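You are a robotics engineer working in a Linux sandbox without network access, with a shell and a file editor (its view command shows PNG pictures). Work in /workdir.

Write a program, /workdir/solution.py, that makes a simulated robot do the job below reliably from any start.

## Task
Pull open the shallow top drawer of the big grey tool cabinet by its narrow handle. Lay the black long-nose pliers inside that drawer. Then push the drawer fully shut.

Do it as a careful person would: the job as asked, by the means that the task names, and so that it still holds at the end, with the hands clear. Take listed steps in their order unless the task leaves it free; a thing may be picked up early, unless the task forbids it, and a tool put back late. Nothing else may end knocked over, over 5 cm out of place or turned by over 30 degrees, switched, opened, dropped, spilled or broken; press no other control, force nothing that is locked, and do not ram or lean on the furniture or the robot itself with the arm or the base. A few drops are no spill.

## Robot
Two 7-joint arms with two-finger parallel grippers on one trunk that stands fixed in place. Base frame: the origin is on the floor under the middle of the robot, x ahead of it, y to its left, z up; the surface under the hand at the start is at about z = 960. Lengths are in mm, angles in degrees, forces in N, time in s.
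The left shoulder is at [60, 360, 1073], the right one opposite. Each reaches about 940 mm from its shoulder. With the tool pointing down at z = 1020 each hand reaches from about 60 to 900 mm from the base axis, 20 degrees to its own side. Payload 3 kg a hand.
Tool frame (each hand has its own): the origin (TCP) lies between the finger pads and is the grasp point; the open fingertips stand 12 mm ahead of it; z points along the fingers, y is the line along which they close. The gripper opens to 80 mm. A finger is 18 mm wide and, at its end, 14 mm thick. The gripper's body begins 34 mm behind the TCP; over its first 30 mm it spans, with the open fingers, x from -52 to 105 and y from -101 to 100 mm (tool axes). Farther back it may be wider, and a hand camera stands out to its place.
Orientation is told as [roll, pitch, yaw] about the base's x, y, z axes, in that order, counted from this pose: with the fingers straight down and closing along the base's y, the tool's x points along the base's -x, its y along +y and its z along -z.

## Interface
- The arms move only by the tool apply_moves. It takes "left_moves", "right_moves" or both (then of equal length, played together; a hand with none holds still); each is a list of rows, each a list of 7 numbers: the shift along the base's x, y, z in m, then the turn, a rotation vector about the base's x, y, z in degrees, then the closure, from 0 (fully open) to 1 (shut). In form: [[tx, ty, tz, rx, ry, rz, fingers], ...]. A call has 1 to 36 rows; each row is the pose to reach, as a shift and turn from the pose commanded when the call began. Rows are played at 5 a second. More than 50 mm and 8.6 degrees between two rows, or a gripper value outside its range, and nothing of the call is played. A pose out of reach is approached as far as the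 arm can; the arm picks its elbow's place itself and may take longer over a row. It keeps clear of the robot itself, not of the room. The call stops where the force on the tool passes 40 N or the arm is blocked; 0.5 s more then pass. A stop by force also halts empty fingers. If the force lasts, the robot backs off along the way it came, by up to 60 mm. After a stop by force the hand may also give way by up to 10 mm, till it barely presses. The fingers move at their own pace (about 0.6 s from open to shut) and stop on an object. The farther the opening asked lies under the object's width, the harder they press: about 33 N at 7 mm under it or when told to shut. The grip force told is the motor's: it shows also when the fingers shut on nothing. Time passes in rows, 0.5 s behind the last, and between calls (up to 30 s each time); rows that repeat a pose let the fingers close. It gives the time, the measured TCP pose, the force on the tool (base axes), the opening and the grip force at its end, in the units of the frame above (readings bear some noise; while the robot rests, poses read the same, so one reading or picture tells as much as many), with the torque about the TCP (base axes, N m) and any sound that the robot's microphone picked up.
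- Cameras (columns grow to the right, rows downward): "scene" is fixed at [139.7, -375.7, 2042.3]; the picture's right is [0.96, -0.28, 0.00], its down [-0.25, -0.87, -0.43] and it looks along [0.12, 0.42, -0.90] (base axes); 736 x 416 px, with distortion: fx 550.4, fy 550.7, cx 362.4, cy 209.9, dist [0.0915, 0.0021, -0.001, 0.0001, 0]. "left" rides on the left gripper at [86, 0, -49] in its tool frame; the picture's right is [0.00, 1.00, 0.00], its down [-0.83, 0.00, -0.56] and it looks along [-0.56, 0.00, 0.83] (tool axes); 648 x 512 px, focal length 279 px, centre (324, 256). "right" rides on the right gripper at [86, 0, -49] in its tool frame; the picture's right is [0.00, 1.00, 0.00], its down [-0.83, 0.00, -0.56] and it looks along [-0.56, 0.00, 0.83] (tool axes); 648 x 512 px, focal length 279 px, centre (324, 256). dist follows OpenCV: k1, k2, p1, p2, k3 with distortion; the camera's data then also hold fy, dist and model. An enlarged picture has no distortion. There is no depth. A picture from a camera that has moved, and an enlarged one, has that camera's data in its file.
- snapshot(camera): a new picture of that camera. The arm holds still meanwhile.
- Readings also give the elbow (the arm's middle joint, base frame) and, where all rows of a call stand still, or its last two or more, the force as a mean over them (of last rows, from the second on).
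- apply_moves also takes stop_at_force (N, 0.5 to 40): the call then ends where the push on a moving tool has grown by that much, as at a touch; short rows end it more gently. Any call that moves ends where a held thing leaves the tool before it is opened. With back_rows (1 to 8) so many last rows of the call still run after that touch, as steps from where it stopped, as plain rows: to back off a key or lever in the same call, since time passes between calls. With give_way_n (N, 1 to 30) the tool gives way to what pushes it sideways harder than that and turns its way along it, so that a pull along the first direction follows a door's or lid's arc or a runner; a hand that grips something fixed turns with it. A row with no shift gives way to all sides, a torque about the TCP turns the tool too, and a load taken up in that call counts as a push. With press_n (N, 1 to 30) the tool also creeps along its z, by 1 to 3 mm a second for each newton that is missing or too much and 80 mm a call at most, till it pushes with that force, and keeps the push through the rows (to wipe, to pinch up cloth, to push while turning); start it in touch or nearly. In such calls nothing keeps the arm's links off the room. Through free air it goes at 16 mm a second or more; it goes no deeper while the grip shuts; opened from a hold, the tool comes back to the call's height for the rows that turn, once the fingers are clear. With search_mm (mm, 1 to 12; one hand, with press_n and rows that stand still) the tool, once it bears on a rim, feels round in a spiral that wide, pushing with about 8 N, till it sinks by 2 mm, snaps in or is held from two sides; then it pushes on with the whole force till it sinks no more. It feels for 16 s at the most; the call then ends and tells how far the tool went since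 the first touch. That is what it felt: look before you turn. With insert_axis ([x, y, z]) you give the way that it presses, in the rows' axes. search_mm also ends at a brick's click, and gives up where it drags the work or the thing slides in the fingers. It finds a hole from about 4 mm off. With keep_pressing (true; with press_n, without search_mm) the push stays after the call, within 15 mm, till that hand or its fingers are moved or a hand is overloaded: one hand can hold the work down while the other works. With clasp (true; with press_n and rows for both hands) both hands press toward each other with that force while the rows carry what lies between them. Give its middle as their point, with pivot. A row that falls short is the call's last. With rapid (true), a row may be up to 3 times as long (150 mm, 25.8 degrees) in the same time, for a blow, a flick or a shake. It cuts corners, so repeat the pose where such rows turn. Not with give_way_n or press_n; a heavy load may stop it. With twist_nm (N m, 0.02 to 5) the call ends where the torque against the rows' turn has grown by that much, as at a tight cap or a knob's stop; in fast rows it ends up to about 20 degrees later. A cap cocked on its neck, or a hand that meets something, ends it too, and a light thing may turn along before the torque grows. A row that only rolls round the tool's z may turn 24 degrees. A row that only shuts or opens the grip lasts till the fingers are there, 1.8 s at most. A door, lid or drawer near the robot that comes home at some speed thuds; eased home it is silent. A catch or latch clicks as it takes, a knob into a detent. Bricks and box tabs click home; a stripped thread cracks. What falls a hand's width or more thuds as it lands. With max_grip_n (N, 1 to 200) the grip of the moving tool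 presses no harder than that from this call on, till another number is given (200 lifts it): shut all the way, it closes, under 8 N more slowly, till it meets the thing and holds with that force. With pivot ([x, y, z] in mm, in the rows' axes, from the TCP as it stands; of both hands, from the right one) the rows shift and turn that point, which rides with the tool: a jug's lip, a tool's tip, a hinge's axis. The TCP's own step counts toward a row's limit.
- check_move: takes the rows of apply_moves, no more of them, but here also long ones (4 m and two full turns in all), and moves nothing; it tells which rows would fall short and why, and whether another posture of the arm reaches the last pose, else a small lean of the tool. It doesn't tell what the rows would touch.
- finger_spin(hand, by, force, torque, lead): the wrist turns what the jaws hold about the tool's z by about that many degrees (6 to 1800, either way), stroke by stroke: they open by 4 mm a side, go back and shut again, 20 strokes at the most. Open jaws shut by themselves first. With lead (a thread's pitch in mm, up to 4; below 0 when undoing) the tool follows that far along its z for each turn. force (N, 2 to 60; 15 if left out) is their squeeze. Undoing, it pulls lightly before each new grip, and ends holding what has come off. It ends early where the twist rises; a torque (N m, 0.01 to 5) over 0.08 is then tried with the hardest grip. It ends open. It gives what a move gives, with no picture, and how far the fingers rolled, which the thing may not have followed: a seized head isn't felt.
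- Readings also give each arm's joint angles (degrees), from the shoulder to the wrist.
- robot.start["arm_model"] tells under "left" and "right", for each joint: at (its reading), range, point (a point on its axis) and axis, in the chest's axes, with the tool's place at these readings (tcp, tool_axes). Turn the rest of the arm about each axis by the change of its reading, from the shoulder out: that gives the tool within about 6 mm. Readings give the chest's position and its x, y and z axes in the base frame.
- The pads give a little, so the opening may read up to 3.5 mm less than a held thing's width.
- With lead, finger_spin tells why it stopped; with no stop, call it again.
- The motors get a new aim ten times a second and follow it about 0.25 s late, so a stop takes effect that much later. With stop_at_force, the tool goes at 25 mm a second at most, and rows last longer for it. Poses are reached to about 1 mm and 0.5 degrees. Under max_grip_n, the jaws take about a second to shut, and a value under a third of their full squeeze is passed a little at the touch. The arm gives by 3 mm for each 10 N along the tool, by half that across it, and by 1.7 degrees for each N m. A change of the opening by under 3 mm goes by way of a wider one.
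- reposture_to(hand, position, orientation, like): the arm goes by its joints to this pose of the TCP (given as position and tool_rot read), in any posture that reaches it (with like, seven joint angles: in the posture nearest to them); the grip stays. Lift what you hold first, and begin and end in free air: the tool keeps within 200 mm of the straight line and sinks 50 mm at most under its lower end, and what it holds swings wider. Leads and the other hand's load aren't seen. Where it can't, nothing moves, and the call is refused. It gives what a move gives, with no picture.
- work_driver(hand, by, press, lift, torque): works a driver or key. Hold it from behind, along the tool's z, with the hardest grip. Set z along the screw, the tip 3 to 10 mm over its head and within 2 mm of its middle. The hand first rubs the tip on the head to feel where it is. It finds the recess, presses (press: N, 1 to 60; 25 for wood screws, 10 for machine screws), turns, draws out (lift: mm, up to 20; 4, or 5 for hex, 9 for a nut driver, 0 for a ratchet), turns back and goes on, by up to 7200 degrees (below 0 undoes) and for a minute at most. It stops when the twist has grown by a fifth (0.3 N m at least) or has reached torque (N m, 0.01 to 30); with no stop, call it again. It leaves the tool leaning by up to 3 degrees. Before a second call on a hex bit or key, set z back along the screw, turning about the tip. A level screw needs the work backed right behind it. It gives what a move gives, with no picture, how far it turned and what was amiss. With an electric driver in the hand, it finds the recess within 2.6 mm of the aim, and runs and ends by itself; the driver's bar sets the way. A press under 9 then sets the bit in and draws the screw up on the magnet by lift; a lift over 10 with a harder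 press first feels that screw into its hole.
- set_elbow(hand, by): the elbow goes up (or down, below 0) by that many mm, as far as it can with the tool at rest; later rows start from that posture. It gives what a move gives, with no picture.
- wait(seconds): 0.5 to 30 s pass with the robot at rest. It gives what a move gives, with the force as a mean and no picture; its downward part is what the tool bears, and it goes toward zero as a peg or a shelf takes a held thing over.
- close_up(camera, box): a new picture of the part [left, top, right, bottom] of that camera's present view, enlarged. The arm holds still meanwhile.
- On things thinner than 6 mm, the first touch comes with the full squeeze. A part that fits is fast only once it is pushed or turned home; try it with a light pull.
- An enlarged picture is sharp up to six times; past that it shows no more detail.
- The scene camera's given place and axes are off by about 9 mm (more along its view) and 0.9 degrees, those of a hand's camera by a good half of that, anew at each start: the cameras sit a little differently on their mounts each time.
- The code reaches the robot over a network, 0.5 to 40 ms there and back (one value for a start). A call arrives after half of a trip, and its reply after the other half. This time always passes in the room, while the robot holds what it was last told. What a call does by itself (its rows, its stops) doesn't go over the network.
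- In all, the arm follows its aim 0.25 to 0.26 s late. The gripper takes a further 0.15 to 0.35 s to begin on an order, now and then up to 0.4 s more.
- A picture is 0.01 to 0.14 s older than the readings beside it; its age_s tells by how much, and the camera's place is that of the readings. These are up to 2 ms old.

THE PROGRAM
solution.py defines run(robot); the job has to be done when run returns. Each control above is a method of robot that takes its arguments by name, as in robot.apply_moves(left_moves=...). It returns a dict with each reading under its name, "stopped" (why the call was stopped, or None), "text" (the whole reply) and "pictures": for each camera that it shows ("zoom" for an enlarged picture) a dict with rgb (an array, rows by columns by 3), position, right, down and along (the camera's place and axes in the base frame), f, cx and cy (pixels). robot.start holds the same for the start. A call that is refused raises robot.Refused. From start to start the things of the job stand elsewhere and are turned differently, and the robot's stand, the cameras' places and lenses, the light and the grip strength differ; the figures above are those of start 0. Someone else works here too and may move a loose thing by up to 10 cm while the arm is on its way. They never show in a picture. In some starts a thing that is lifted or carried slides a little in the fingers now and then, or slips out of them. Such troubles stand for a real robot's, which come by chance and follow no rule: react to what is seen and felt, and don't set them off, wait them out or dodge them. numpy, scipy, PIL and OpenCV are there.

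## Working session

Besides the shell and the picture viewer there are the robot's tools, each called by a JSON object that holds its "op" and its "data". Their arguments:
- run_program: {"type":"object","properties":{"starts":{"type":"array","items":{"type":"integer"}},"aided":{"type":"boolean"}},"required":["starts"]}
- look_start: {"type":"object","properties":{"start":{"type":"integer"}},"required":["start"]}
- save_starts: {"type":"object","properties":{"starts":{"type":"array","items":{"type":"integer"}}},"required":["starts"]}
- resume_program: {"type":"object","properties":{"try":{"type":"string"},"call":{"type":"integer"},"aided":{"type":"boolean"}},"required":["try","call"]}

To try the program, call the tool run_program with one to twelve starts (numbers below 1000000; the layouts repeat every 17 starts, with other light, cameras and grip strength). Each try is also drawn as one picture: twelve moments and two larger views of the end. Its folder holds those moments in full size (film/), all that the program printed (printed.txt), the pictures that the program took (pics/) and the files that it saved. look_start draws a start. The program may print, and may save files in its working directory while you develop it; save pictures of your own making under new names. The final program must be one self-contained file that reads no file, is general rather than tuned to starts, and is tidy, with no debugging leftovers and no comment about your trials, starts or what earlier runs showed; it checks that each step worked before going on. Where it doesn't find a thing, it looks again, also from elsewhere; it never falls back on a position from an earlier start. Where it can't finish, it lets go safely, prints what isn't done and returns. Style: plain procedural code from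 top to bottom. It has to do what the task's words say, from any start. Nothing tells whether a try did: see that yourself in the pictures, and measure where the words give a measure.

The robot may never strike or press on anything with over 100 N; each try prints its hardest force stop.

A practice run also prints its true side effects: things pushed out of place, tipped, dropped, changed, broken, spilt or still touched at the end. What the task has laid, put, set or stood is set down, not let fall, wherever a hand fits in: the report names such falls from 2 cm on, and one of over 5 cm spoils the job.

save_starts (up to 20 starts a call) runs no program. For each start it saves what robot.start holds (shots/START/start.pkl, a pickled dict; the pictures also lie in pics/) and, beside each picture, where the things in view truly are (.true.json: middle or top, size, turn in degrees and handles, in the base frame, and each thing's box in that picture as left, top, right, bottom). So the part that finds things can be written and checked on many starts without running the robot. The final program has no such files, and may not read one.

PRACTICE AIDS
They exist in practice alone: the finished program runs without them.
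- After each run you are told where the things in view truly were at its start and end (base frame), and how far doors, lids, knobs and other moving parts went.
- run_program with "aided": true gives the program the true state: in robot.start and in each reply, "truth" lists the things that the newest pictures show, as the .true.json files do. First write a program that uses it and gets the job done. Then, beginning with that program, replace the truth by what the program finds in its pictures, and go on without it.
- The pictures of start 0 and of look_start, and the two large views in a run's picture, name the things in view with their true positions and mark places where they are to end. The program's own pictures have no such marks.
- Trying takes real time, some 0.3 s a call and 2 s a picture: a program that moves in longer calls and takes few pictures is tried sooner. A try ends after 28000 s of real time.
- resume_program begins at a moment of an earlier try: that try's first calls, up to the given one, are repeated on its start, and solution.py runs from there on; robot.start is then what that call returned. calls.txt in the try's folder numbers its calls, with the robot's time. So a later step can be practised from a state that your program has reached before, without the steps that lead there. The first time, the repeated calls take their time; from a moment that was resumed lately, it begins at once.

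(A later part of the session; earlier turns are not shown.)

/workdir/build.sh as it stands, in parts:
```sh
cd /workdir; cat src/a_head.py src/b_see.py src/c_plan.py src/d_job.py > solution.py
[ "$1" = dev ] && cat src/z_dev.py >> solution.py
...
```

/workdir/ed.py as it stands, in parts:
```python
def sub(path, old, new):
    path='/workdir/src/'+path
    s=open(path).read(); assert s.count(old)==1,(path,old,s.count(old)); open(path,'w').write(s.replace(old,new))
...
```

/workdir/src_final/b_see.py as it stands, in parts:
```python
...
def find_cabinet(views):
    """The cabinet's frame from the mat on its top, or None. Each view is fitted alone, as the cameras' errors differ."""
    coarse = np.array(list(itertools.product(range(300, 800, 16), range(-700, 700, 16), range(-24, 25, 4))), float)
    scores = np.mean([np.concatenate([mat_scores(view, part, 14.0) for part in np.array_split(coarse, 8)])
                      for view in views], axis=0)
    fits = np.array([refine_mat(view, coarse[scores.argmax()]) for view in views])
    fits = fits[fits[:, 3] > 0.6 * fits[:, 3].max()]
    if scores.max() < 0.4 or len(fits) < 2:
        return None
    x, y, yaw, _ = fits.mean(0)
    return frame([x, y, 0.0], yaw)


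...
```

```bash
cd /workdir && cat src/c_plan.py
```

```text
# ---------------------------------------------------------------- room for the hand

def cabinet_points(cabinet, opening):
    """Points on the mat's rim, the wall behind, the cabinet's face and the open drawer's walls."""
    front, half = INSIDE_X - opening, INSIDE_HALF
    lines = []
    for grow in (0, 9):
        a, b, c = MAT_FRONT - grow, MAT_BACK + grow, MAT_HALF + grow
        lines.append(([(a, -c), (b, -c), (b, c), (a, c), (a, -c)], (MAT_Z + 2, RIM_Z), 4.0))
    lines.append(([(MAT_BACK + 20, -450), (MAT_BACK + 20, 450)], np.arange(MAT_Z, 1250, 25), 20.0))
    lines.append(([(FACE_X, -half), (FACE_X, half)], (WALL_Z, WALL_Z + 18), 8.0))
    walls = [(FACE_X, -half), (front, -half), (front, half), (FACE_X, half)]
    lines.append((walls, np.linspace(FLOOR_Z + 4, WALL_Z, 5), 8.0))
    lines.append(([(-opening, -half), (-opening, half)], (WALL_Z,), 8.0))
    points = []
    for corners, heights, spacing in lines:
        flat = along_line(corners, spacing)[0]
        points += [np.c_[flat, np.full(len(flat), z)] for z in heights]
    return to_base(cabinet, np.vstack(points))


def unwrap_yaw(hand, position, yaw):
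    """The same yaw, counted so that turning to it stays within the wrist's range."""
    reach = position - SHOULDER[hand]
    middle = np.degrees(np.arctan2(reach[1], reach[0])) - 45.0 * SIDE[hand]
    return middle + wrap(yaw - middle)


def wrist_centre(hand, position, axes):
    flange = position - 207.0 * axes[:, 2]
    inward = SHOULDER[hand] - flange
    inward = inward - (inward @ axes[:, 2]) * axes[:, 2]
    return flange + 88.0 * inward / np.linalg.norm(inward)


def spare_length(hand, position, axes):
    return 719.0 - np.linalg.norm(wrist_centre(hand, position, axes) - SHOULDER[hand])


def spare_reach(hand, position, axes):
    """How much farther the arm could stretch at this pose; negative where it can't take it."""
    inward = (wrist_centre(hand, position, axes) - position) @ axes
    roll = wrap(SIDE[hand] * np.degrees(np.arctan2(inward[1], inward[0])) + 45.0)
    return spare_length(hand, position, axes) if abs(roll) < 152 else -1.0


def within_reach(hand, position, angles):
    """The position, drawn level toward the shoulder as far as these angles need."""
    position, axes = np.array(position, float), tool_axes(angles)
    for _ in range(120):
        if spare_length(hand, position, axes) > 20:
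            break
        position[:2] += 0.005 * (SHOULDER[hand] - position)[:2]
    return position


def box_distance(points, boxes):
    """The least distance between points and boxes given by two corners, 40 at the most."""
    lows, highs = np.array(boxes, float).transpose(1, 0, 2)
    near = points[((points > lows.min(0) - 40) & (points < highs.max(0) + 40)).all(1)][:, None]
    return float(np.linalg.norm(np.clip(near, lows, highs) - near, axis=2).min(initial=40.0))


def finger_room(points, position, axes, gap, between=False):
    """The distance of these points from the open fingers, and with `between` from all that they close on."""
    local = (points - position) @ axes
    local[:, 1] = np.abs(local[:, 1])
    inner = 0.0 if between else gap / 2
    return box_distance(local, [((-9, inner, -9), (9, gap / 2 + 14, 12)), ((-11, inner, -34), (11, gap / 2 + 26, -12))])


def body_room(points, hand, position, axes):
    """The distance of the gripper's body, its camera and the wrist from these points."""
    near = points[points[:, 2] > position[2] + 14 - 110 * np.linalg.norm(axes[:2, 2])]
    room = box_distance((near - position) @ axes, HAND_BOXES)
    wrist = wrist_centre(hand, position, axes)
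    for centre in (wrist, wrist + 0.15 * (SHOULDER[hand] - wrist)):
        room = min(room, np.linalg.norm(near - centre, axis=1).min(initial=500.0) - 72.0)
    return room


def room_map(points):
    """The level distance from these points, on a grid of 2 mm."""
    corner = points[:, :2].min(0) - 700.0
    cells = np.round((points[:, :2] - corner) / 2).astype(int)
    free = np.ones(cells.max(0) + 350, bool)
    free[cells[:, 0], cells[:, 1]] = False
    return corner, 2.0 * ndimage.distance_transform_edt(free)


def flat_room(rooms, points):
    corner, distance = rooms
    return float(ndimage.map_coordinates(distance, ((points[:, :2] - corner) / 2).T, order=1, mode="nearest").min())


def spot_frame(pliers, spot):
    hinge = -np.sign(spot[1]) * pliers["spread"] / 2
    return frame(to_base(pliers, turn_z(hinge) @ [spot[0], spot[1], 0]), pliers["yaw"] + hinge + spot[2])


def tip_reach(lean):
    """How far the leading corner of a fingertip is ahead of the TCP, along a line from which the tool leans."""
    return 12 * np.cos(np.radians(lean)) + 9 * abs(np.sin(np.radians(lean)))


def grasp_pose(pliers, hand, spot, stance):
    """The tool pose that pinches a spot, fingertips on the surface, or when rolled sets the lower tip on the spot."""
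    place, (roll, pitch, yaw) = spot_frame(pliers, spot), stance
    angles = np.array([roll, pitch, unwrap_yaw(hand, place["origin"], place["yaw"] + yaw)])
    if roll:
        tip = [-8 * np.sign(pitch), -np.sign(roll) * (FULL_GAP / 2 + 11), 12]
        return to_base(place, [0, 0, PLIERS_MIDDLE]) - tool_axes(angles) @ tip, angles
    return to_base(place, [0, 0, tip_reach(pitch) - PLIERS_MIDDLE]), angles


def grasps(pliers, hands, obstacles, spots, stances, margin=0.0):
    """The grasps of the pliers that are in reach and touch nothing else, the best first."""
    outline = pliers_points(pliers)
    around = obstacles[np.abs(obstacles - pliers["origin"]).max(1) < 260]
    found = []
    for hand, spot, stance in itertools.product(hands, spots, stances):
        position, angles = grasp_pose(pliers, hand, spot, stance)
        axes, press = tool_axes(angles), stance[0] != 0
        reach = min(spare_reach(hand, position, axes), spare_reach(hand, position + [0, 0, 70], axes))
        if reach < 6 + 2 * margin or box_distance((outline - position) @ axes, HAND_BOXES) < 4 + PLIERS_MIDDLE:
            continue
        body = body_room(obstacles, hand, position, axes)
        if body < 9 + margin:
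            continue
        gaps = [FULL_GAP] if press else [min(spot[3] + extra, FULL_GAP) for extra in (10, 14, 20, 26)]
        rooms = [min(finger_room(outline, position, axes, gap) + 1.5,
                     finger_room(around, position, axes, gap, not press), 9.0) for gap in gaps]
        if max(rooms) < 4:
            continue
        turned = abs(angles[2] - unwrap_yaw(hand, position, 0.0)) / 400
        cost = (spot[4] + press + np.abs(angles[:2]).sum() / 45 + turned + 0.3 * (hand != hands[0])
                + (9 - max(rooms)) / 5 + max(0.0, 28 - body) / 10 + max(0.0, 30 - reach) / 20)
        found.append({"cost": cost, "hand": hand, "spot": spot, "stance": stance, "press": press,
                      "gap": gaps[np.argmax(rooms)], "position": position, "angles": angles, "pliers": pliers})
    return sorted(found, key=lambda grasp: grasp["cost"])


def finger_places(grasp):
    """Two points that, as obstacles, bar the fingers from this grasp."""
    return grasp["position"] + np.outer([1, -1], tool_axes(grasp["angles"])[:, 1]) * (grasp["gap"] / 2 + 4) + [0, 0, 2]


def lifting_grasps(pliers, hands, obstacles, cabinet, margin=0.0):
    """Upright pinches near the pliers' balance point; none while they lie partly under the cabinet's top."""
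    if pliers["origin"][2] < WALL_Z and to_local(cabinet, pliers_points(pliers))[:, 0].max() > FACE_X - 6:
        return []
    return grasps(pliers, hands, obstacles, LIFT_SPOTS, UPRIGHT, margin)


def dragging_grasps(pliers, hands, obstacles, spots, stances):
    """The best grasp of each kind to drag with."""
    kinds = {}
    for grasp in grasps(pliers, hands, obstacles, spots, stances):
        roll, pitch, yaw = grasp["stance"]
        kinds.setdefault((grasp["hand"], grasp["spot"], np.sign(roll), pitch > 20, yaw // 90), grasp)
    return list(kinds.values())[:24]


def trailing_turn(pliers, point, shift):
    """How far the pliers turn as they trail behind a point of theirs that a fingertip shifts."""
    lever = complex(*(point - to_base(pliers, BALANCE_POINT))[:2])
    lead = np.angle(complex(*shift[:2]) / lever)
    decay = np.exp(-0.6 * abs(lever) * np.linalg.norm(shift) / (50.0 ** 2 + abs(lever) ** 2))
    return np.degrees(lead - 2 * np.arctan(np.tan(lead / 2) * decay))


def first_drag(options, goals, obstacles, fits):
    """The first goal to which one of these grasps can drag the pliers, with that grasp and its move. Or None."""
    for goal in goals if options else ():
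        for grasp in options:
            hand, pliers = grasp["hand"], grasp["pliers"]
            point, end = [spot_frame(place, grasp["spot"])["origin"] for place in (pliers, goal)]
            shift, turn = end - point, wrap(goal["yaw"] - pliers["yaw"])
            if grasp["press"] and abs(trailing_turn(pliers, point, shift) - turn) > 11:
                continue
            tool_turn = np.array([0, 0, 0 if grasp["press"] else turn])
            for share in np.linspace(1, 0, int(max(np.linalg.norm(shift), abs(turn)) / 9) + 2):
                position, angles = grasp["position"] + share * shift, grasp["angles"] + share * tool_turn
                axes = tool_axes(angles)
                if (abs(unwrap_yaw(hand, position, angles[2]) - angles[2]) > 1 or spare_reach(hand, position, axes) < 5
                        or not fits((pliers_points(pliers) - point) @ turn_z(share * turn).T + point + share * shift)
                        or body_room(obstacles, hand, position, axes) < 8.5
                        or finger_room(obstacles, position, axes, grasp["gap"]) < 3):
                    break
            else:
                return dict(grasp, goal=goal, shift=shift, turn=tool_turn)
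    return None


def plan_drag(pliers, hands, obstacles, cabinet, opening):
    """A grasp that slides the pliers to where they can be lifted, or else to where a second drag can. Or None."""
    floor = pliers["origin"][2] - PLIERS_MIDDLE
    rooms = room_map(obstacles[np.abs(obstacles[:, 2] - floor) < 12])
    front, half = (MAT_FRONT, MAT_HALF) if floor > WALL_Z else (INSIDE_X - opening, INSIDE_HALF)

    def room(points):
        x, y, _ = to_local(cabinet, points).T
        return min(flat_room(rooms, points), x.min() - front, MAT_BACK - x.max(), half - np.abs(y).max())

    def fits(points):
        return room(points) > tightest

    @functools.cache
    def lift_margin(k):
        return next((margin for margin in (9, 3) if lifting_grasps(places[k], hands, obstacles, cabinet, margin)), 0)

    def goals(margin):
        return (place for k, place in enumerate(places) if lift_margin(k) == margin)

    tightest, middle = min(room(pliers_points(pliers)) - 1.0, 4.0), to_base(pliers, BALANCE_POINT)
    moves = itertools.product(range(-240, 121, 15), range(-150, 151, 15), range(-80, 81, 20))
    lever = pliers["origin"] - middle
    places = [dict(pliers, **frame(turn_z(turn) @ lever + middle + [x, y, 0], pliers["yaw"] + turn))
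              for x, y, turn in sorted(moves, key=lambda move: np.hypot(*move[:2]) + 2 * abs(move[2]))[1:]]
    places = [place for place in places if room(pliers_points(place)) > 8]
    pinches = dragging_grasps(pliers, hands, obstacles, DRAG_SPOTS, PITCHED)
    easy = [pinch for pinch in pinches if pinch["cost"] < 2.5]
    plan = first_drag(easy, itertools.islice(goals(9), 250), obstacles, fits)
    if plan:
        return plan
    presses = dragging_grasps(pliers, hands, obstacles, PRESS_SPOTS, ROLLED)
    options = sorted(pinches + presses, key=lambda grasp: grasp["cost"])
    plan = first_drag(options, itertools.islice(itertools.chain(goals(9), goals(3)), 250), obstacles, fits)
    if plan:
        return plan
    halfway = filter(None, (first_drag(options, [place], obstacles, fits) for place in places[:800]))
    for plan in itertools.islice(halfway, 0, 80, 2):
        onward = dragging_grasps(plan["goal"], hands, obstacles, DRAG_SPOTS, PITCHED)
        if first_drag(onward, itertools.islice(goals(9), 0, 120, 3), obstacles, fits):
            return plan
    return None


def plan_laying(hand, start, angles, gap, pliers, cabinet, opening, obstacles, avoid):
    """The tool pose that lays the pliers, pinched at this pose, on the freest floor of the drawer, or None."""
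    low = obstacles[obstacles[:, 2] < WALL_Z + 1]
    rooms = room_map(low)
    held = (pliers_points(pliers) - start) @ turn_z(angles[2])
    z = FLOOR_Z + start[2] - pliers["origin"][2] + PLIERS_MIDDLE
    # Among the tools in the drawer, a long way or a wide turn counts for more than on the way from the mat.
    effort = 1.0 if pliers["origin"][2] > WALL_Z else 5.0
    options = []
    for heading in (0, 180):
        yaw = cabinet["yaw"] + heading + angles[2] - pliers["yaw"]
        outline, axes = held @ turn_z(yaw).T, tool_axes([0, 0, yaw])
        for x, y in itertools.product(np.arange(INSIDE_X + 60 - opening, FACE_X - 60, 6.0), range(-210, 211, 10)):
            position = to_base(cabinet, [x, y, z])
            room = flat_room(rooms, outline + position)
            if room > 8 and all(np.linalg.norm((position - other)[:2]) > 50 for other in avoid):
                turned = np.array([0.0, 0.0, unwrap_yaw(hand, position, yaw)])
                cost = effort * (abs(position[1] - start[1]) / 25 + abs(turned[2] - angles[2]) / 10) - min(room, 40.0)
                options.append((cost, position, turned, axes))
    best = None
    for cost, position, turned, axes in sorted(options, key=lambda option: option[0]):
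        if best is not None and cost > best[0]:
            break
        if min(spare_reach(hand, position + [0, 0, up], axes) for up in (0, 200)) < 20:
            continue
        room = min(body_room(obstacles, hand, position, axes), finger_room(low, position, axes, gap) + 4)
        cost += 2 * max(0.0, 14 - room)
        if room > 6 and (best is None or cost < best[0]):
            best = (cost, position, turned)
    return None if best is None else best[1:]


def plan_carry(hand, start, angles, pliers, laying, cabinet, obstacles):
    """Poses that take the pinched pliers over their place in the drawer, as low as the things around allow."""
    goal, turned = laying
    if pliers["origin"][2] < WALL_Z:
        return [(start + [0, 0, 45], angles), (np.append(goal[:2], start[2] + 45), turned)]
    tall = obstacles[obstacles[:, 2] > RIM_Z + 10]
    rooms = room_map(tall)
    edges = [to_base(cabinet, [FACE_X - 30, y, 0]) for y in range(-240, 241, 15)]
    edge = min(edges, key=lambda point: np.linalg.norm((point - start)[:2]) + np.linalg.norm((goal - point)[:2])
               - 4 * min(flat_room(rooms, np.linspace(start, point, 40)[8:]), 120.0))
    held = (pliers_points(pliers) - start) @ tool_axes(angles)

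    def room(position, facing):
        axes = tool_axes(facing)
        return min(flat_room(rooms, held @ axes.T + position), body_room(tall, hand, position, axes),
                   finger_room(tall, position, axes, 56.0))

    needed = min(room(start, angles) - 1.0, 18.0)
    for z, yaw in itertools.product(np.linspace(start[2] + 28, CARRY_Z, 5), (turned[2], angles[2])):
        corners = ((start, angles), (edge, [0.0, 0.0, yaw]), (goal, turned))
        way = [(np.append(corner[:2], z), facing) for corner, facing in corners]
        if z == CARRY_Z or all(room(*step) > needed for step in path_poses(way[0], way[1:], 15.0)):
            return way
```

```bash
cd /workdir && cat src/d_job.py
```

```text
# ---------------------------------------------------------------- moving and looking

def pose(bot, hand):
    position, angles = np.array(bot["now"][hand + "_position"]), np.array(bot["now"][hand + "_tool_rot"])
    angles[2] = unwrap_yaw(hand, position, angles[2])
    return position, angles


def finger_gap(bot, hand):
    return bot["now"][hand + "_finger_gap"]


def play(bot, hand, rows, **options):
    """Plays rows of shift (mm) and turn with the present closure; tells why they stopped, if they did."""
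    rows = [[*(float(v) / 1000 for v in shift), *map(float, turn), bot["closure"][hand]] for shift, turn in rows]
    bot["now"] = bot["robot"].apply_moves(**{hand + "_moves": rows}, **options)
    return bot["now"]["stopped"]


def set_fingers(bot, hand, gap, rows=1):
    bot["closure"][hand] = float(np.clip(1 - gap / FULL_GAP, 0, 1))
    play(bot, hand, [(np.zeros(3), np.zeros(3))] * rows)


def slide(bot, hand, shift, step, **options):
    """Shifts the tool from where it is told to be, by `step` a row."""
    count = max(1, int(np.ceil(np.linalg.norm(shift) / step)))
    for done in range(0, count, 36):
        rows = [(np.multiply(shift, (k + 1) / count), np.zeros(3)) for k in range(min(36, count - done))]
        if play(bot, hand, rows, **options):
            return True
    return False


def rows_from(path):
    first, axes = path[0][0], tool_axes(path[0][1])
    return [(position - first, Rotation.from_matrix(tool_axes(angles) @ axes.T).as_rotvec(degrees=True))
            for position, angles in path[1:]]


def move(bot, hand, *poses, step=40.0):
    """Moves through the poses in free air; tells whether the last one was reached."""
    path = path_poses(pose(bot, hand), poses, step)
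    for first in range(0, len(path) - 1, 21):
        part = path[first:first + 22]
        stopped = play(bot, hand, rows_from(part))
        position, angles = pose(bot, hand)
        if stopped or np.linalg.norm(position - part[-1][0]) > 8 or np.abs(wrap(angles - part[-1][1])).max() > 5:
            return False
    return True


def travel(bot, hand, *poses, step=40.0):
    if not move(bot, hand, *poses, step=step):
        raise RuntimeError(f"the {hand} hand did not get to {np.round(poses[-1][0])}")


def rise(bot, hand, z=HIGH_Z):
    position = pose(bot, hand)[0]
    if position[2] < z - 5:
        slide(bot, hand, [0, 0, z - position[2]], 30.0)


def swing(bot, hand, position, angles):
    """Goes up, and then over everything toward this pose, never quite stretching the arm."""
    rise(bot, hand)
    path = path_poses(pose(bot, hand), [(within_reach(hand, position, angles), angles)], 38.0)[1:]
    return move(bot, hand, *[(within_reach(hand, *step), step[1]) for step in path], step=44.0)


def rest(bot, hand):
    """Takes the hand up and out of the other's way, with its elbow above the arm."""
    place = np.array([400.0, 360.0 * SIDE[hand], 1350.0])
    position, angles = pose(bot, hand)
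    if np.linalg.norm(position - place) > 20 or np.abs(angles).max() > 30:
        swing(bot, hand, place, np.zeros(3))
    straighten_arm(bot, hand)


def straighten_arm(bot, hand):
    """High in free air, brings an arm whose elbow has swung aside back to its upright posture."""
    if abs(bot["now"][hand + "_joint angles"][2]) > 45:
        robot, (position, angles) = bot["robot"], pose(bot, hand)
        try:
            bot["now"] = robot.reposture_to(hand=hand, position=position.tolist(), orientation=wrap(angles).tolist(),
                                            like=robot.start[hand + "_joint angles"])
        except robot.Refused:
            bot["now"] = robot.set_elbow(hand=hand, by=150)


def look(bot, hand):
    picture = bot["robot"].snapshot(camera=hand)["pictures"][hand]
    state = (*pose(bot, hand), finger_gap(bot, hand))
    if hand not in bot["camera"]:
        bot["camera"][hand] = camera_error(picture, *state)[0]
    return make_view(picture, bot["camera"][hand], *state)


def look_from(bot, hand, position, pitch=0.0, yaw=0.0):
    bot["closure"][hand] = 0.0
    swing(bot, hand, np.array(position, float), np.array([0.0, pitch, yaw]))
    return look(bot, hand)


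def nearest_hand(bot, point):
    """The hand whose shoulder and, counting half as much, whose tool are nearer to the point."""
    return min(SIDE, key=lambda hand: np.linalg.norm([SHOULDER[hand], pose(bot, hand)[0]] - point, axis=1) @ [2, 1])


# ---------------------------------------------------------------- the cabinet and its drawer

def survey(bot):
    """Finds the cabinet, and roughly the pliers. The pitch sets the pads against the light wall."""
    views = []
    for x, left_y, right_y in ((400, 50, -360), (330, 300, -100), (520, 150, -360)):
        spots = {"left": [x, left_y, 1350], "right": [x, right_y, 1350]}
        order = sorted(SIDE, key=lambda hand: -SIDE[hand] * (spots[hand][1] - pose(bot, hand)[0][1]))
        views += [look_from(bot, hand, spots[hand], -15.0) for hand in order]
        cabinet = find_cabinet(views)
        if cabinet is not None:
            pliers = max((search_mat(view, cabinet) for view in views), key=lambda found: found["score"])
            return cabinet, pliers["origin"] if pliers["score"] > 0.45 else to_base(cabinet, [260, 0, MAT_Z])
    raise RuntimeError("the tool cabinet was not found")


def handle_approach(cabinet):
    """The hand for the handle, its place along the handle and its level pose, fingers closing upright.

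    The arm comes across from its own side, which leaves its wrist room in front of the trunk.
    """
    hand = "left" if cabinet["origin"][1] < 0 else "right"
    wanted = to_local(cabinet, [cabinet["origin"][0], -120 * SIDE[hand], 0])[1]
    y = float(np.clip(wanted, 35 - HANDLE_HALF, HANDLE_HALF - 35))
    slant = float(np.clip((y - wanted) / 4, -22, 22))
    angles = np.array([90 * SIDE[hand], 0, cabinet["yaw"] + slant - 90 * SIDE[hand]])
    return {"hand": hand, "y": y, "tip": tip_reach(slant), "angles": angles}


def handle_way(cabinet, grip, opening):
    """Poses from high above the drawer down to just in front of its handle."""
    y, inward = grip["y"], 30 * SIDE[grip["hand"]]
    spots = [(-95, y + inward, 1130), (min(-opening - 25, -70), y, 1060),
             (-opening - 36, y, 1000), (-opening - 36, y, HANDLE_Z)]
    return [(to_base(cabinet, spot), grip["angles"]) for spot in spots]


def go_to_handle(bot, cabinet, grip, opening):
    hand = grip["hand"]
    rest(bot, other_hand(hand))
    swing(bot, hand, *turning_pose(cabinet, hand))
    straighten_arm(bot, hand)
    bot["closure"][hand] = 1.0
    travel(bot, hand, *handle_way(cabinet, grip, opening))


def leave_handle(bot, cabinet, grip, opening):
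    hand = grip["hand"]
    travel(bot, hand, *handle_way(cabinet, grip, opening)[::-1], turning_pose(cabinet, hand))
    straighten_arm(bot, hand)


def turning_pose(cabinet, hand):
    return np.array([cabinet["origin"][0] - 40, 50 * SIDE[hand], 1250.0]), np.zeros(3)


def other_hand(hand):
    return "right" if hand == "left" else "left"


def handle_x(bot, cabinet, grip):
    """Where the handle's face is in the cabinet's frame, if the fingertips are on it."""
    return to_local(cabinet, pose(bot, grip["hand"])[0])[0] + grip["tip"]


def touch_handle(bot, cabinet, grip, limit):
    """Feels forward with shut fingers; tells where the handle's face is."""
    distance = limit - handle_x(bot, cabinet, grip)
    if not slide(bot, grip["hand"], cabinet["axes"][:, 0] * distance, 1.0, stop_at_force=3):
        raise RuntimeError("the drawer's handle was not felt where it was seen")
    return handle_x(bot, cabinet, grip)


def open_drawer(bot, cabinet, grip):
    """Pinches the handle and pulls; tells how far the drawer is open. Sets the cabinet's frame by touch."""
    hand, inward = grip["hand"], cabinet["axes"][:, 0]
    go_to_handle(bot, cabinet, grip, 0.0)
    cabinet["origin"] = cabinet["origin"] + inward * touch_handle(bot, cabinet, grip, 16.0)
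    wanted, opening = min(290.0, cabinet["origin"][0] - 180.0), 0.0
    for _ in range(4):
        slide(bot, hand, -10 * inward, 10.0)
        set_fingers(bot, hand, 62)
        target = to_base(cabinet, [3 - opening, grip["y"], HANDLE_Z])
        slide(bot, hand, target - pose(bot, hand)[0], 5.0, stop_at_force=8)
        set_fingers(bot, hand, 0, 3)
        start = to_local(cabinet, pose(bot, hand)[0])[0]
        if abs(finger_gap(bot, hand) - LIP_HEIGHT) < 5 and not slide(bot, hand, -20 * inward, 4.0, give_way_n=6):
            slide(bot, hand, (opening + 20 - wanted) * inward, 14.0, give_way_n=6)
        held = abs(finger_gap(bot, hand) - LIP_HEIGHT) < 5
        opening += start - to_local(cabinet, pose(bot, hand)[0])[0]
        set_fingers(bot, hand, 62)
        slide(bot, hand, -36 * inward, 18.0)
        if held and opening > wanted - 25:
            leave_handle(bot, cabinet, grip, opening)
            return opening
        set_fingers(bot, hand, 0)
        opening = -touch_handle(bot, cabinet, grip, 16.0)
    slide(bot, hand, -30 * inward, 15.0)
    raise RuntimeError("the drawer would not come open")


def shut_drawer(bot, cabinet, grip, opening):
    """Pushes the handle home with shut fingers, and feels again whether it stays there."""
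    hand, inward = grip["hand"], cabinet["axes"][:, 0]
    go_to_handle(bot, cabinet, grip, opening)
    opening = -touch_handle(bot, cabinet, grip, 16.0)
    for force in (20, 28, 35):
        if opening > 45:
            slide(bot, hand, 12 * inward, 4.0)
            slide(bot, hand, (opening - 12 - 30) * inward, 12.0)
        slide(bot, hand, (12 - handle_x(bot, cabinet, grip)) * inward, 2.0, stop_at_force=force)
        slide(bot, hand, -14 * inward, 7.0)
        opening = -touch_handle(bot, cabinet, grip, 16.0)
        if opening < 1.5:
            break
    slide(bot, hand, -20 * inward, 10.0)
    leave_handle(bot, cabinet, grip, max(opening, 0.0))
    if opening >= 1.5:
        raise RuntimeError(f"the drawer stays {opening:.0f} mm open")


# ---------------------------------------------------------------- the pliers

def search_mat(view, cabinet):
    depth, sides = (MAT_FRONT, MAT_BACK), (-MAT_HALF, MAT_HALF)
    view = dict(view, clear=view["clear"] & box_in_view(view, cabinet, depth, sides, [MAT_Z]))
    return search_pliers(view, cabinet, depth, sides, MAT_Z + PLIERS_MIDDLE)


def search_drawer(view, cabinet, opening):
    front, sides = INSIDE_X - opening, (-INSIDE_HALF, INSIDE_HALF)
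    floor = box_in_view(view, cabinet, (front + 4, 200), sides, [FLOOR_Z])
    top = box_in_view(view, cabinet, (FACE_X - 5, 300), (-MAT_HALF - 12, MAT_HALF + 12), (WALL_Z, RIM_Z))
    view = dict(view, clear=view["clear"] & floor & ~top)
    return search_pliers(view, cabinet, (front, FACE_X + 60), sides, FLOOR_Z + PLIERS_MIDDLE)


def look_into_drawer(bot, hand, cabinet, opening, y):
    return look_from(bot, hand, to_base(cabinet, [INSIDE_X + 170 - opening, np.clip(y, -200, 200), 1150]), 10.0)


def is_seen(pliers):
    return pliers["score"] > (SEEN_ON_MAT if pliers["origin"][2] > WALL_Z else SEEN_IN_DRAWER)


def find_pliers(bot, cabinet, opening, hint):
    """Looks at the drawer and the mat, first around the hint. Gives the pliers, the looking hand and its views."""
    for spot in [hint] + [to_base(cabinet, [x, y, MAT_Z]) for x, y in ((200, 220), (330, 60), (200, -150))]:
        hand = nearest_hand(bot, spot)
        rest(bot, other_hand(hand))
        x, y, _ = to_local(cabinet, spot)
        inside = look_into_drawer(bot, hand, cabinet, opening, y - 110 * SIDE[hand] if x > 0 else y)
        far = within_reach(hand, to_base(cabinet, [max(x, 150) + 90, y + 20 * SIDE[hand], 1190]), np.zeros(3))
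        views = [look_from(bot, hand, place) for place in (far - [180, 90 * SIDE[hand], 0], far)]
        sightings = [search_mat(view, cabinet) for view in views] + [search_drawer(inside, cabinet, opening)]
        if any(map(is_seen, sightings)):
            return max(filter(is_seen, sightings), key=lambda found: found["score"]), hand, [inside] + views
    raise RuntimeError("the pliers were not found")


def in_the_way(views, cabinet, opening, pliers):
    return np.vstack([cabinet_points(cabinet, opening), standing_on_mat(views, cabinet, pliers),
                      lying_in_drawer(views[0], cabinet, opening, pliers)])


def choose_grasp(bot, hand, views, pliers, cabinet, opening, barred):
    """A grasp that lifts the pliers or else drags them, and the obstacles. Where room is short, it takes more looks."""
    hands = [side for side in (hand, other_hand(hand)) if abs(to_local(cabinet, SHOULDER[side])[1]) < 700]
    obstacles = in_the_way(views, cabinet, opening, pliers)
    options = lifting_grasps(pliers, hands, np.vstack([obstacles, *barred]), cabinet)
    if not options and pliers["origin"][2] > WALL_Z:
        y = to_local(cabinet, pliers["origin"])[1]
        beside = look_from(bot, hand, to_base(cabinet, [270, y - 190 * np.sign(y), 1230]), 8.0)
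        behind = look_from(bot, hand, to_base(cabinet, [300, y - 60 * np.sign(y), 1170]), 15.0, -160.0 * SIDE[hand])
        obstacles = in_the_way(views + [beside, behind], cabinet, opening, pliers)
        options = lifting_grasps(pliers, hands, np.vstack([obstacles, *barred]), cabinet)
    if options:
        return options[0], obstacles
    return plan_drag(pliers, hands, np.vstack([obstacles, *barred]), cabinet, opening), obstacles


def feel_down(bot, hand, z):
    """Lowers the tool gently to a touch, at most to 6 mm under z; tells how far above z it touched, or None."""
    for lowest, step in ((z + 12, 5.0), (z - 6, 2.0)):
        drop = pose(bot, hand)[0][2] - lowest
        if drop > 0 and slide(bot, hand, [0, 0, -drop], step, stop_at_force=3):
            return pose(bot, hand)[0][2] - z
    return None


def take_pliers(bot, grasp):
    """Goes over the pliers and takes them, looking again on the way down. Gives their pose as taken, or None."""
    hand, angles, spot = grasp["hand"], grasp["angles"], grasp["spot"]
    rest(bot, other_hand(hand))
    bot["closure"][hand] = 0.0
    if not (swing(bot, hand, np.append(grasp["position"][:2], HIGH_Z), angles)
            and move(bot, hand, (grasp["position"] + [0, 0, 75], angles))):
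        return None
    pliers = search_pliers(look(bot, hand), grasp["pliers"], (-24, 24), (-24, 24), 0.0, range(-24, 16, 3))
    position, angles = grasp_pose(pliers, hand, spot, grasp["stance"])
    moved = np.linalg.norm(position - grasp["position"]) > 16 or abs(wrap(angles - grasp["angles"])[2]) > 6
    if moved or not is_seen(pliers):
        return None
    bot["closure"][hand] = 1 - grasp["gap"] / FULL_GAP
    if not move(bot, hand, (position + [0, 0, 45], angles), step=8.0):
        return None
    slide(bot, hand, np.append((position - pose(bot, hand)[0])[:2], -10.0), 10.0)
    touch = feel_down(bot, hand, position[2])
    if touch is None or touch > 3.5:
        return None
    if grasp["press"]:
        return pliers
    if refine_pliers(look(bot, hand), pliers)["score"] < SEEN_FROM_CLOSE:
        return None
    set_fingers(bot, hand, 0, 3)
    if abs(finger_gap(bot, hand) - spot[3]) > (9 if "goal" in grasp else 4.5):
        set_fingers(bot, hand, grasp["gap"])
        return None
    bot["holding"] = hand
    return pliers if spot[1] else dict(pliers, spread=0.0)


def holds(bot, hand):
    return finger_gap(bot, hand) > 3 and "left the tool" not in bot["now"]["text"]


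def let_go(bot, hand):
    set_fingers(bot, hand, min(finger_gap(bot, hand) + 14, FULL_GAP))
    bot["holding"] = None
    slide(bot, hand, [0, 0, 30], 10.0)


def lay_in_drawer(bot, hand, pliers, cabinet, opening, obstacles):
    """Carries the pinched pliers to a free place in the drawer; tells whether they were set down there."""
    start, angles = pose(bot, hand)
    gap, tried, touches = finger_gap(bot, hand) + 14, [], []
    for _ in range(3):
        laying = plan_laying(hand, start, angles, gap, pliers, cabinet, opening, obstacles, tried)
        if laying is None:
            break
        goal, turned = laying
        if tried:
            way = [(np.append(tried[-1][:2], goal[2] + 50), pose(bot, hand)[1]), (goal + [0, 0, 50], turned)]
        else:
            way = plan_carry(hand, start, angles, pliers, laying, cabinet, obstacles)
        corners = [way[0], *way, way[-1]]
        arrived = move(bot, hand, *corners, (goal + [0, 0, 42], turned), step=32.0)
        if holds(bot, hand) and not arrived:
            raise RuntimeError("the pliers did not get over their place in the drawer")
        touch = feel_down(bot, hand, goal[2]) if holds(bot, hand) else None
        if not holds(bot, hand):
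            return False
        # A touch as high as at another place means that the pliers hang low, not that a tool lies under them.
        if touch is not None and (touch < 8 or any(abs(touch - other) < 2 and touch < 16 for other in touches)):
            let_go(bot, hand)
            return True
        tried.append(goal)
        touches += [] if touch is None else [touch]
    raise RuntimeError("no free place for the pliers was found in the drawer")


def drag_pliers(bot, grasp):
    hand = grasp["hand"]
    start, angles = pose(bot, hand)
    if grasp["press"]:
        shares = [0.0, 0.0, *np.linspace(0, 1, min(int(np.linalg.norm(grasp["shift"]) / 9) + 2, 34))]
        play(bot, hand, [(share * grasp["shift"], np.zeros(3)) for share in shares], press_n=6, insert_axis=[0, 0, -1])
    else:
        start[2] += 1.5
        move(bot, hand, (start, angles), (start + grasp["shift"], angles + grasp["turn"]), step=12.0)
    let_go(bot, hand)


def seen_in_drawer(bot, hand, cabinet, opening):
    view = look_into_drawer(bot, hand, cabinet, opening, to_local(cabinet, pose(bot, hand)[0])[1])
    return is_seen(search_drawer(view, cabinet, opening))


def stow_pliers(bot, cabinet, opening, hint):
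    """Fetches the pliers from wherever they are until they are seen in the drawer; tells whether they were set down."""
    failed, tries_inside, laid = [], 0, False
    for _ in range(20):
        pliers, hand, views = find_pliers(bot, cabinet, opening, hint)
        hint, inside = pliers["origin"], pliers["origin"][2] < WALL_Z
        if inside and laid:
            return True
        tries_inside, laid = tries_inside + inside, False
        failed = [grasp for grasp in failed if distance_apart(pliers, grasp["pliers"]) < 12]
        grasp, obstacles = choose_grasp(bot, hand, views, pliers, cabinet, opening, list(map(finger_places, failed)))
        if inside and (grasp is None or tries_inside > 4):
            return False
        if grasp is None:
            if not failed:
                raise RuntimeError("the hand has no room to take the pliers")
            failed = []
            continue
        failed.append(grasp)
        pliers, hand = take_pliers(bot, grasp), grasp["hand"]
        if pliers is None:
            continue
        if "goal" in grasp:
            drag_pliers(bot, grasp)
            hint = grasp["goal"]["origin"]
            continue
        laid = lay_in_drawer(bot, hand, pliers, cabinet, opening, obstacles)
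        hint, failed, bot["holding"] = pose(bot, hand)[0], [], None
        if not laid:
            print("The pliers slipped out of the fingers; looking for them.")
        elif seen_in_drawer(bot, hand, cabinet, opening):
            return True
    raise RuntimeError("the pliers could not be brought into the drawer")


def stand_down(bot):
    """Sets down what is held, opens the hands and takes them up and away."""
    hand = bot["holding"]
    if hand is not None and holds(bot, hand) and feel_down(bot, hand, FLOOR_Z + 12) is not None:
        let_go(bot, hand)
    for hand in SIDE:
        position, angles = pose(bot, hand)
        if abs(angles[0]) > 45 and position[2] < RIM_Z:
            set_fingers(bot, hand, 62)
            slide(bot, hand, -30 * tool_axes(angles)[:, 2], 15.0)
        rest(bot, hand)


def run(robot):
    bot = {"robot": robot, "now": robot.start, "closure": {"left": 0.0, "right": 0.0}, "camera": {}, "holding": None}
    to_do = ["open the top drawer", "lay the pliers in it", "shut the drawer"]
    try:
        cabinet, hint = survey(bot)
        grip = handle_approach(cabinet)
        opening = open_drawer(bot, cabinet, grip)
        to_do.remove("open the top drawer")
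        if stow_pliers(bot, cabinet, opening, hint):
            to_do.remove("lay the pliers in it")
        else:
            print("The pliers fell into the drawer, and the hand could not take them up again; they stay as they lie.")
        shut_drawer(bot, cabinet, grip, opening)
        to_do.remove("shut the drawer")
    except (RuntimeError, robot.Refused) as trouble:
        print(f"Stopped because {trouble}.")
        try:
            stand_down(bot)
        except robot.Refused as refusal:
            print(f"The hands could not be taken clear: {refusal}")
    print(f"Not done: {', '.join(to_do)}." if to_do else "Done: the pliers lie in the top drawer and it is shut.")
```

```bash
cd /workdir && python3 - <<'E'
from ed import *
sub('b_see.py', '''"""The cabinet's frame from the mat on its top, or None. Each view is fitted alone, as the cameras' errors differ."""''', '''"""The cabinet's frame from the mat on its top, or None. Views are fitted singly, as their errors differ."""''')
E
./build.sh && rm -rf src_final && cp -r src src_final && awk 'length>120' solution.py | wc -l && grep -nE "open\(|truth|pickle|imwrite|log\.txt|np\.save|aided" solution.py; wc -l solution.py; md5sum solution.py; tail -5 solution.py
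```

```text
built
0
1136 solution.py
2908fd46a586952a58caac976b4d34d1  solution.py
        try:
            stand_down(bot)
        except robot.Refused as refusal:
            print(f"The hands could not be taken clear: {refusal}")
    print(f"Not done: {', '.join(to_do)}." if to_do else "Done: the pliers lie in the top drawer and it is shut.")
```

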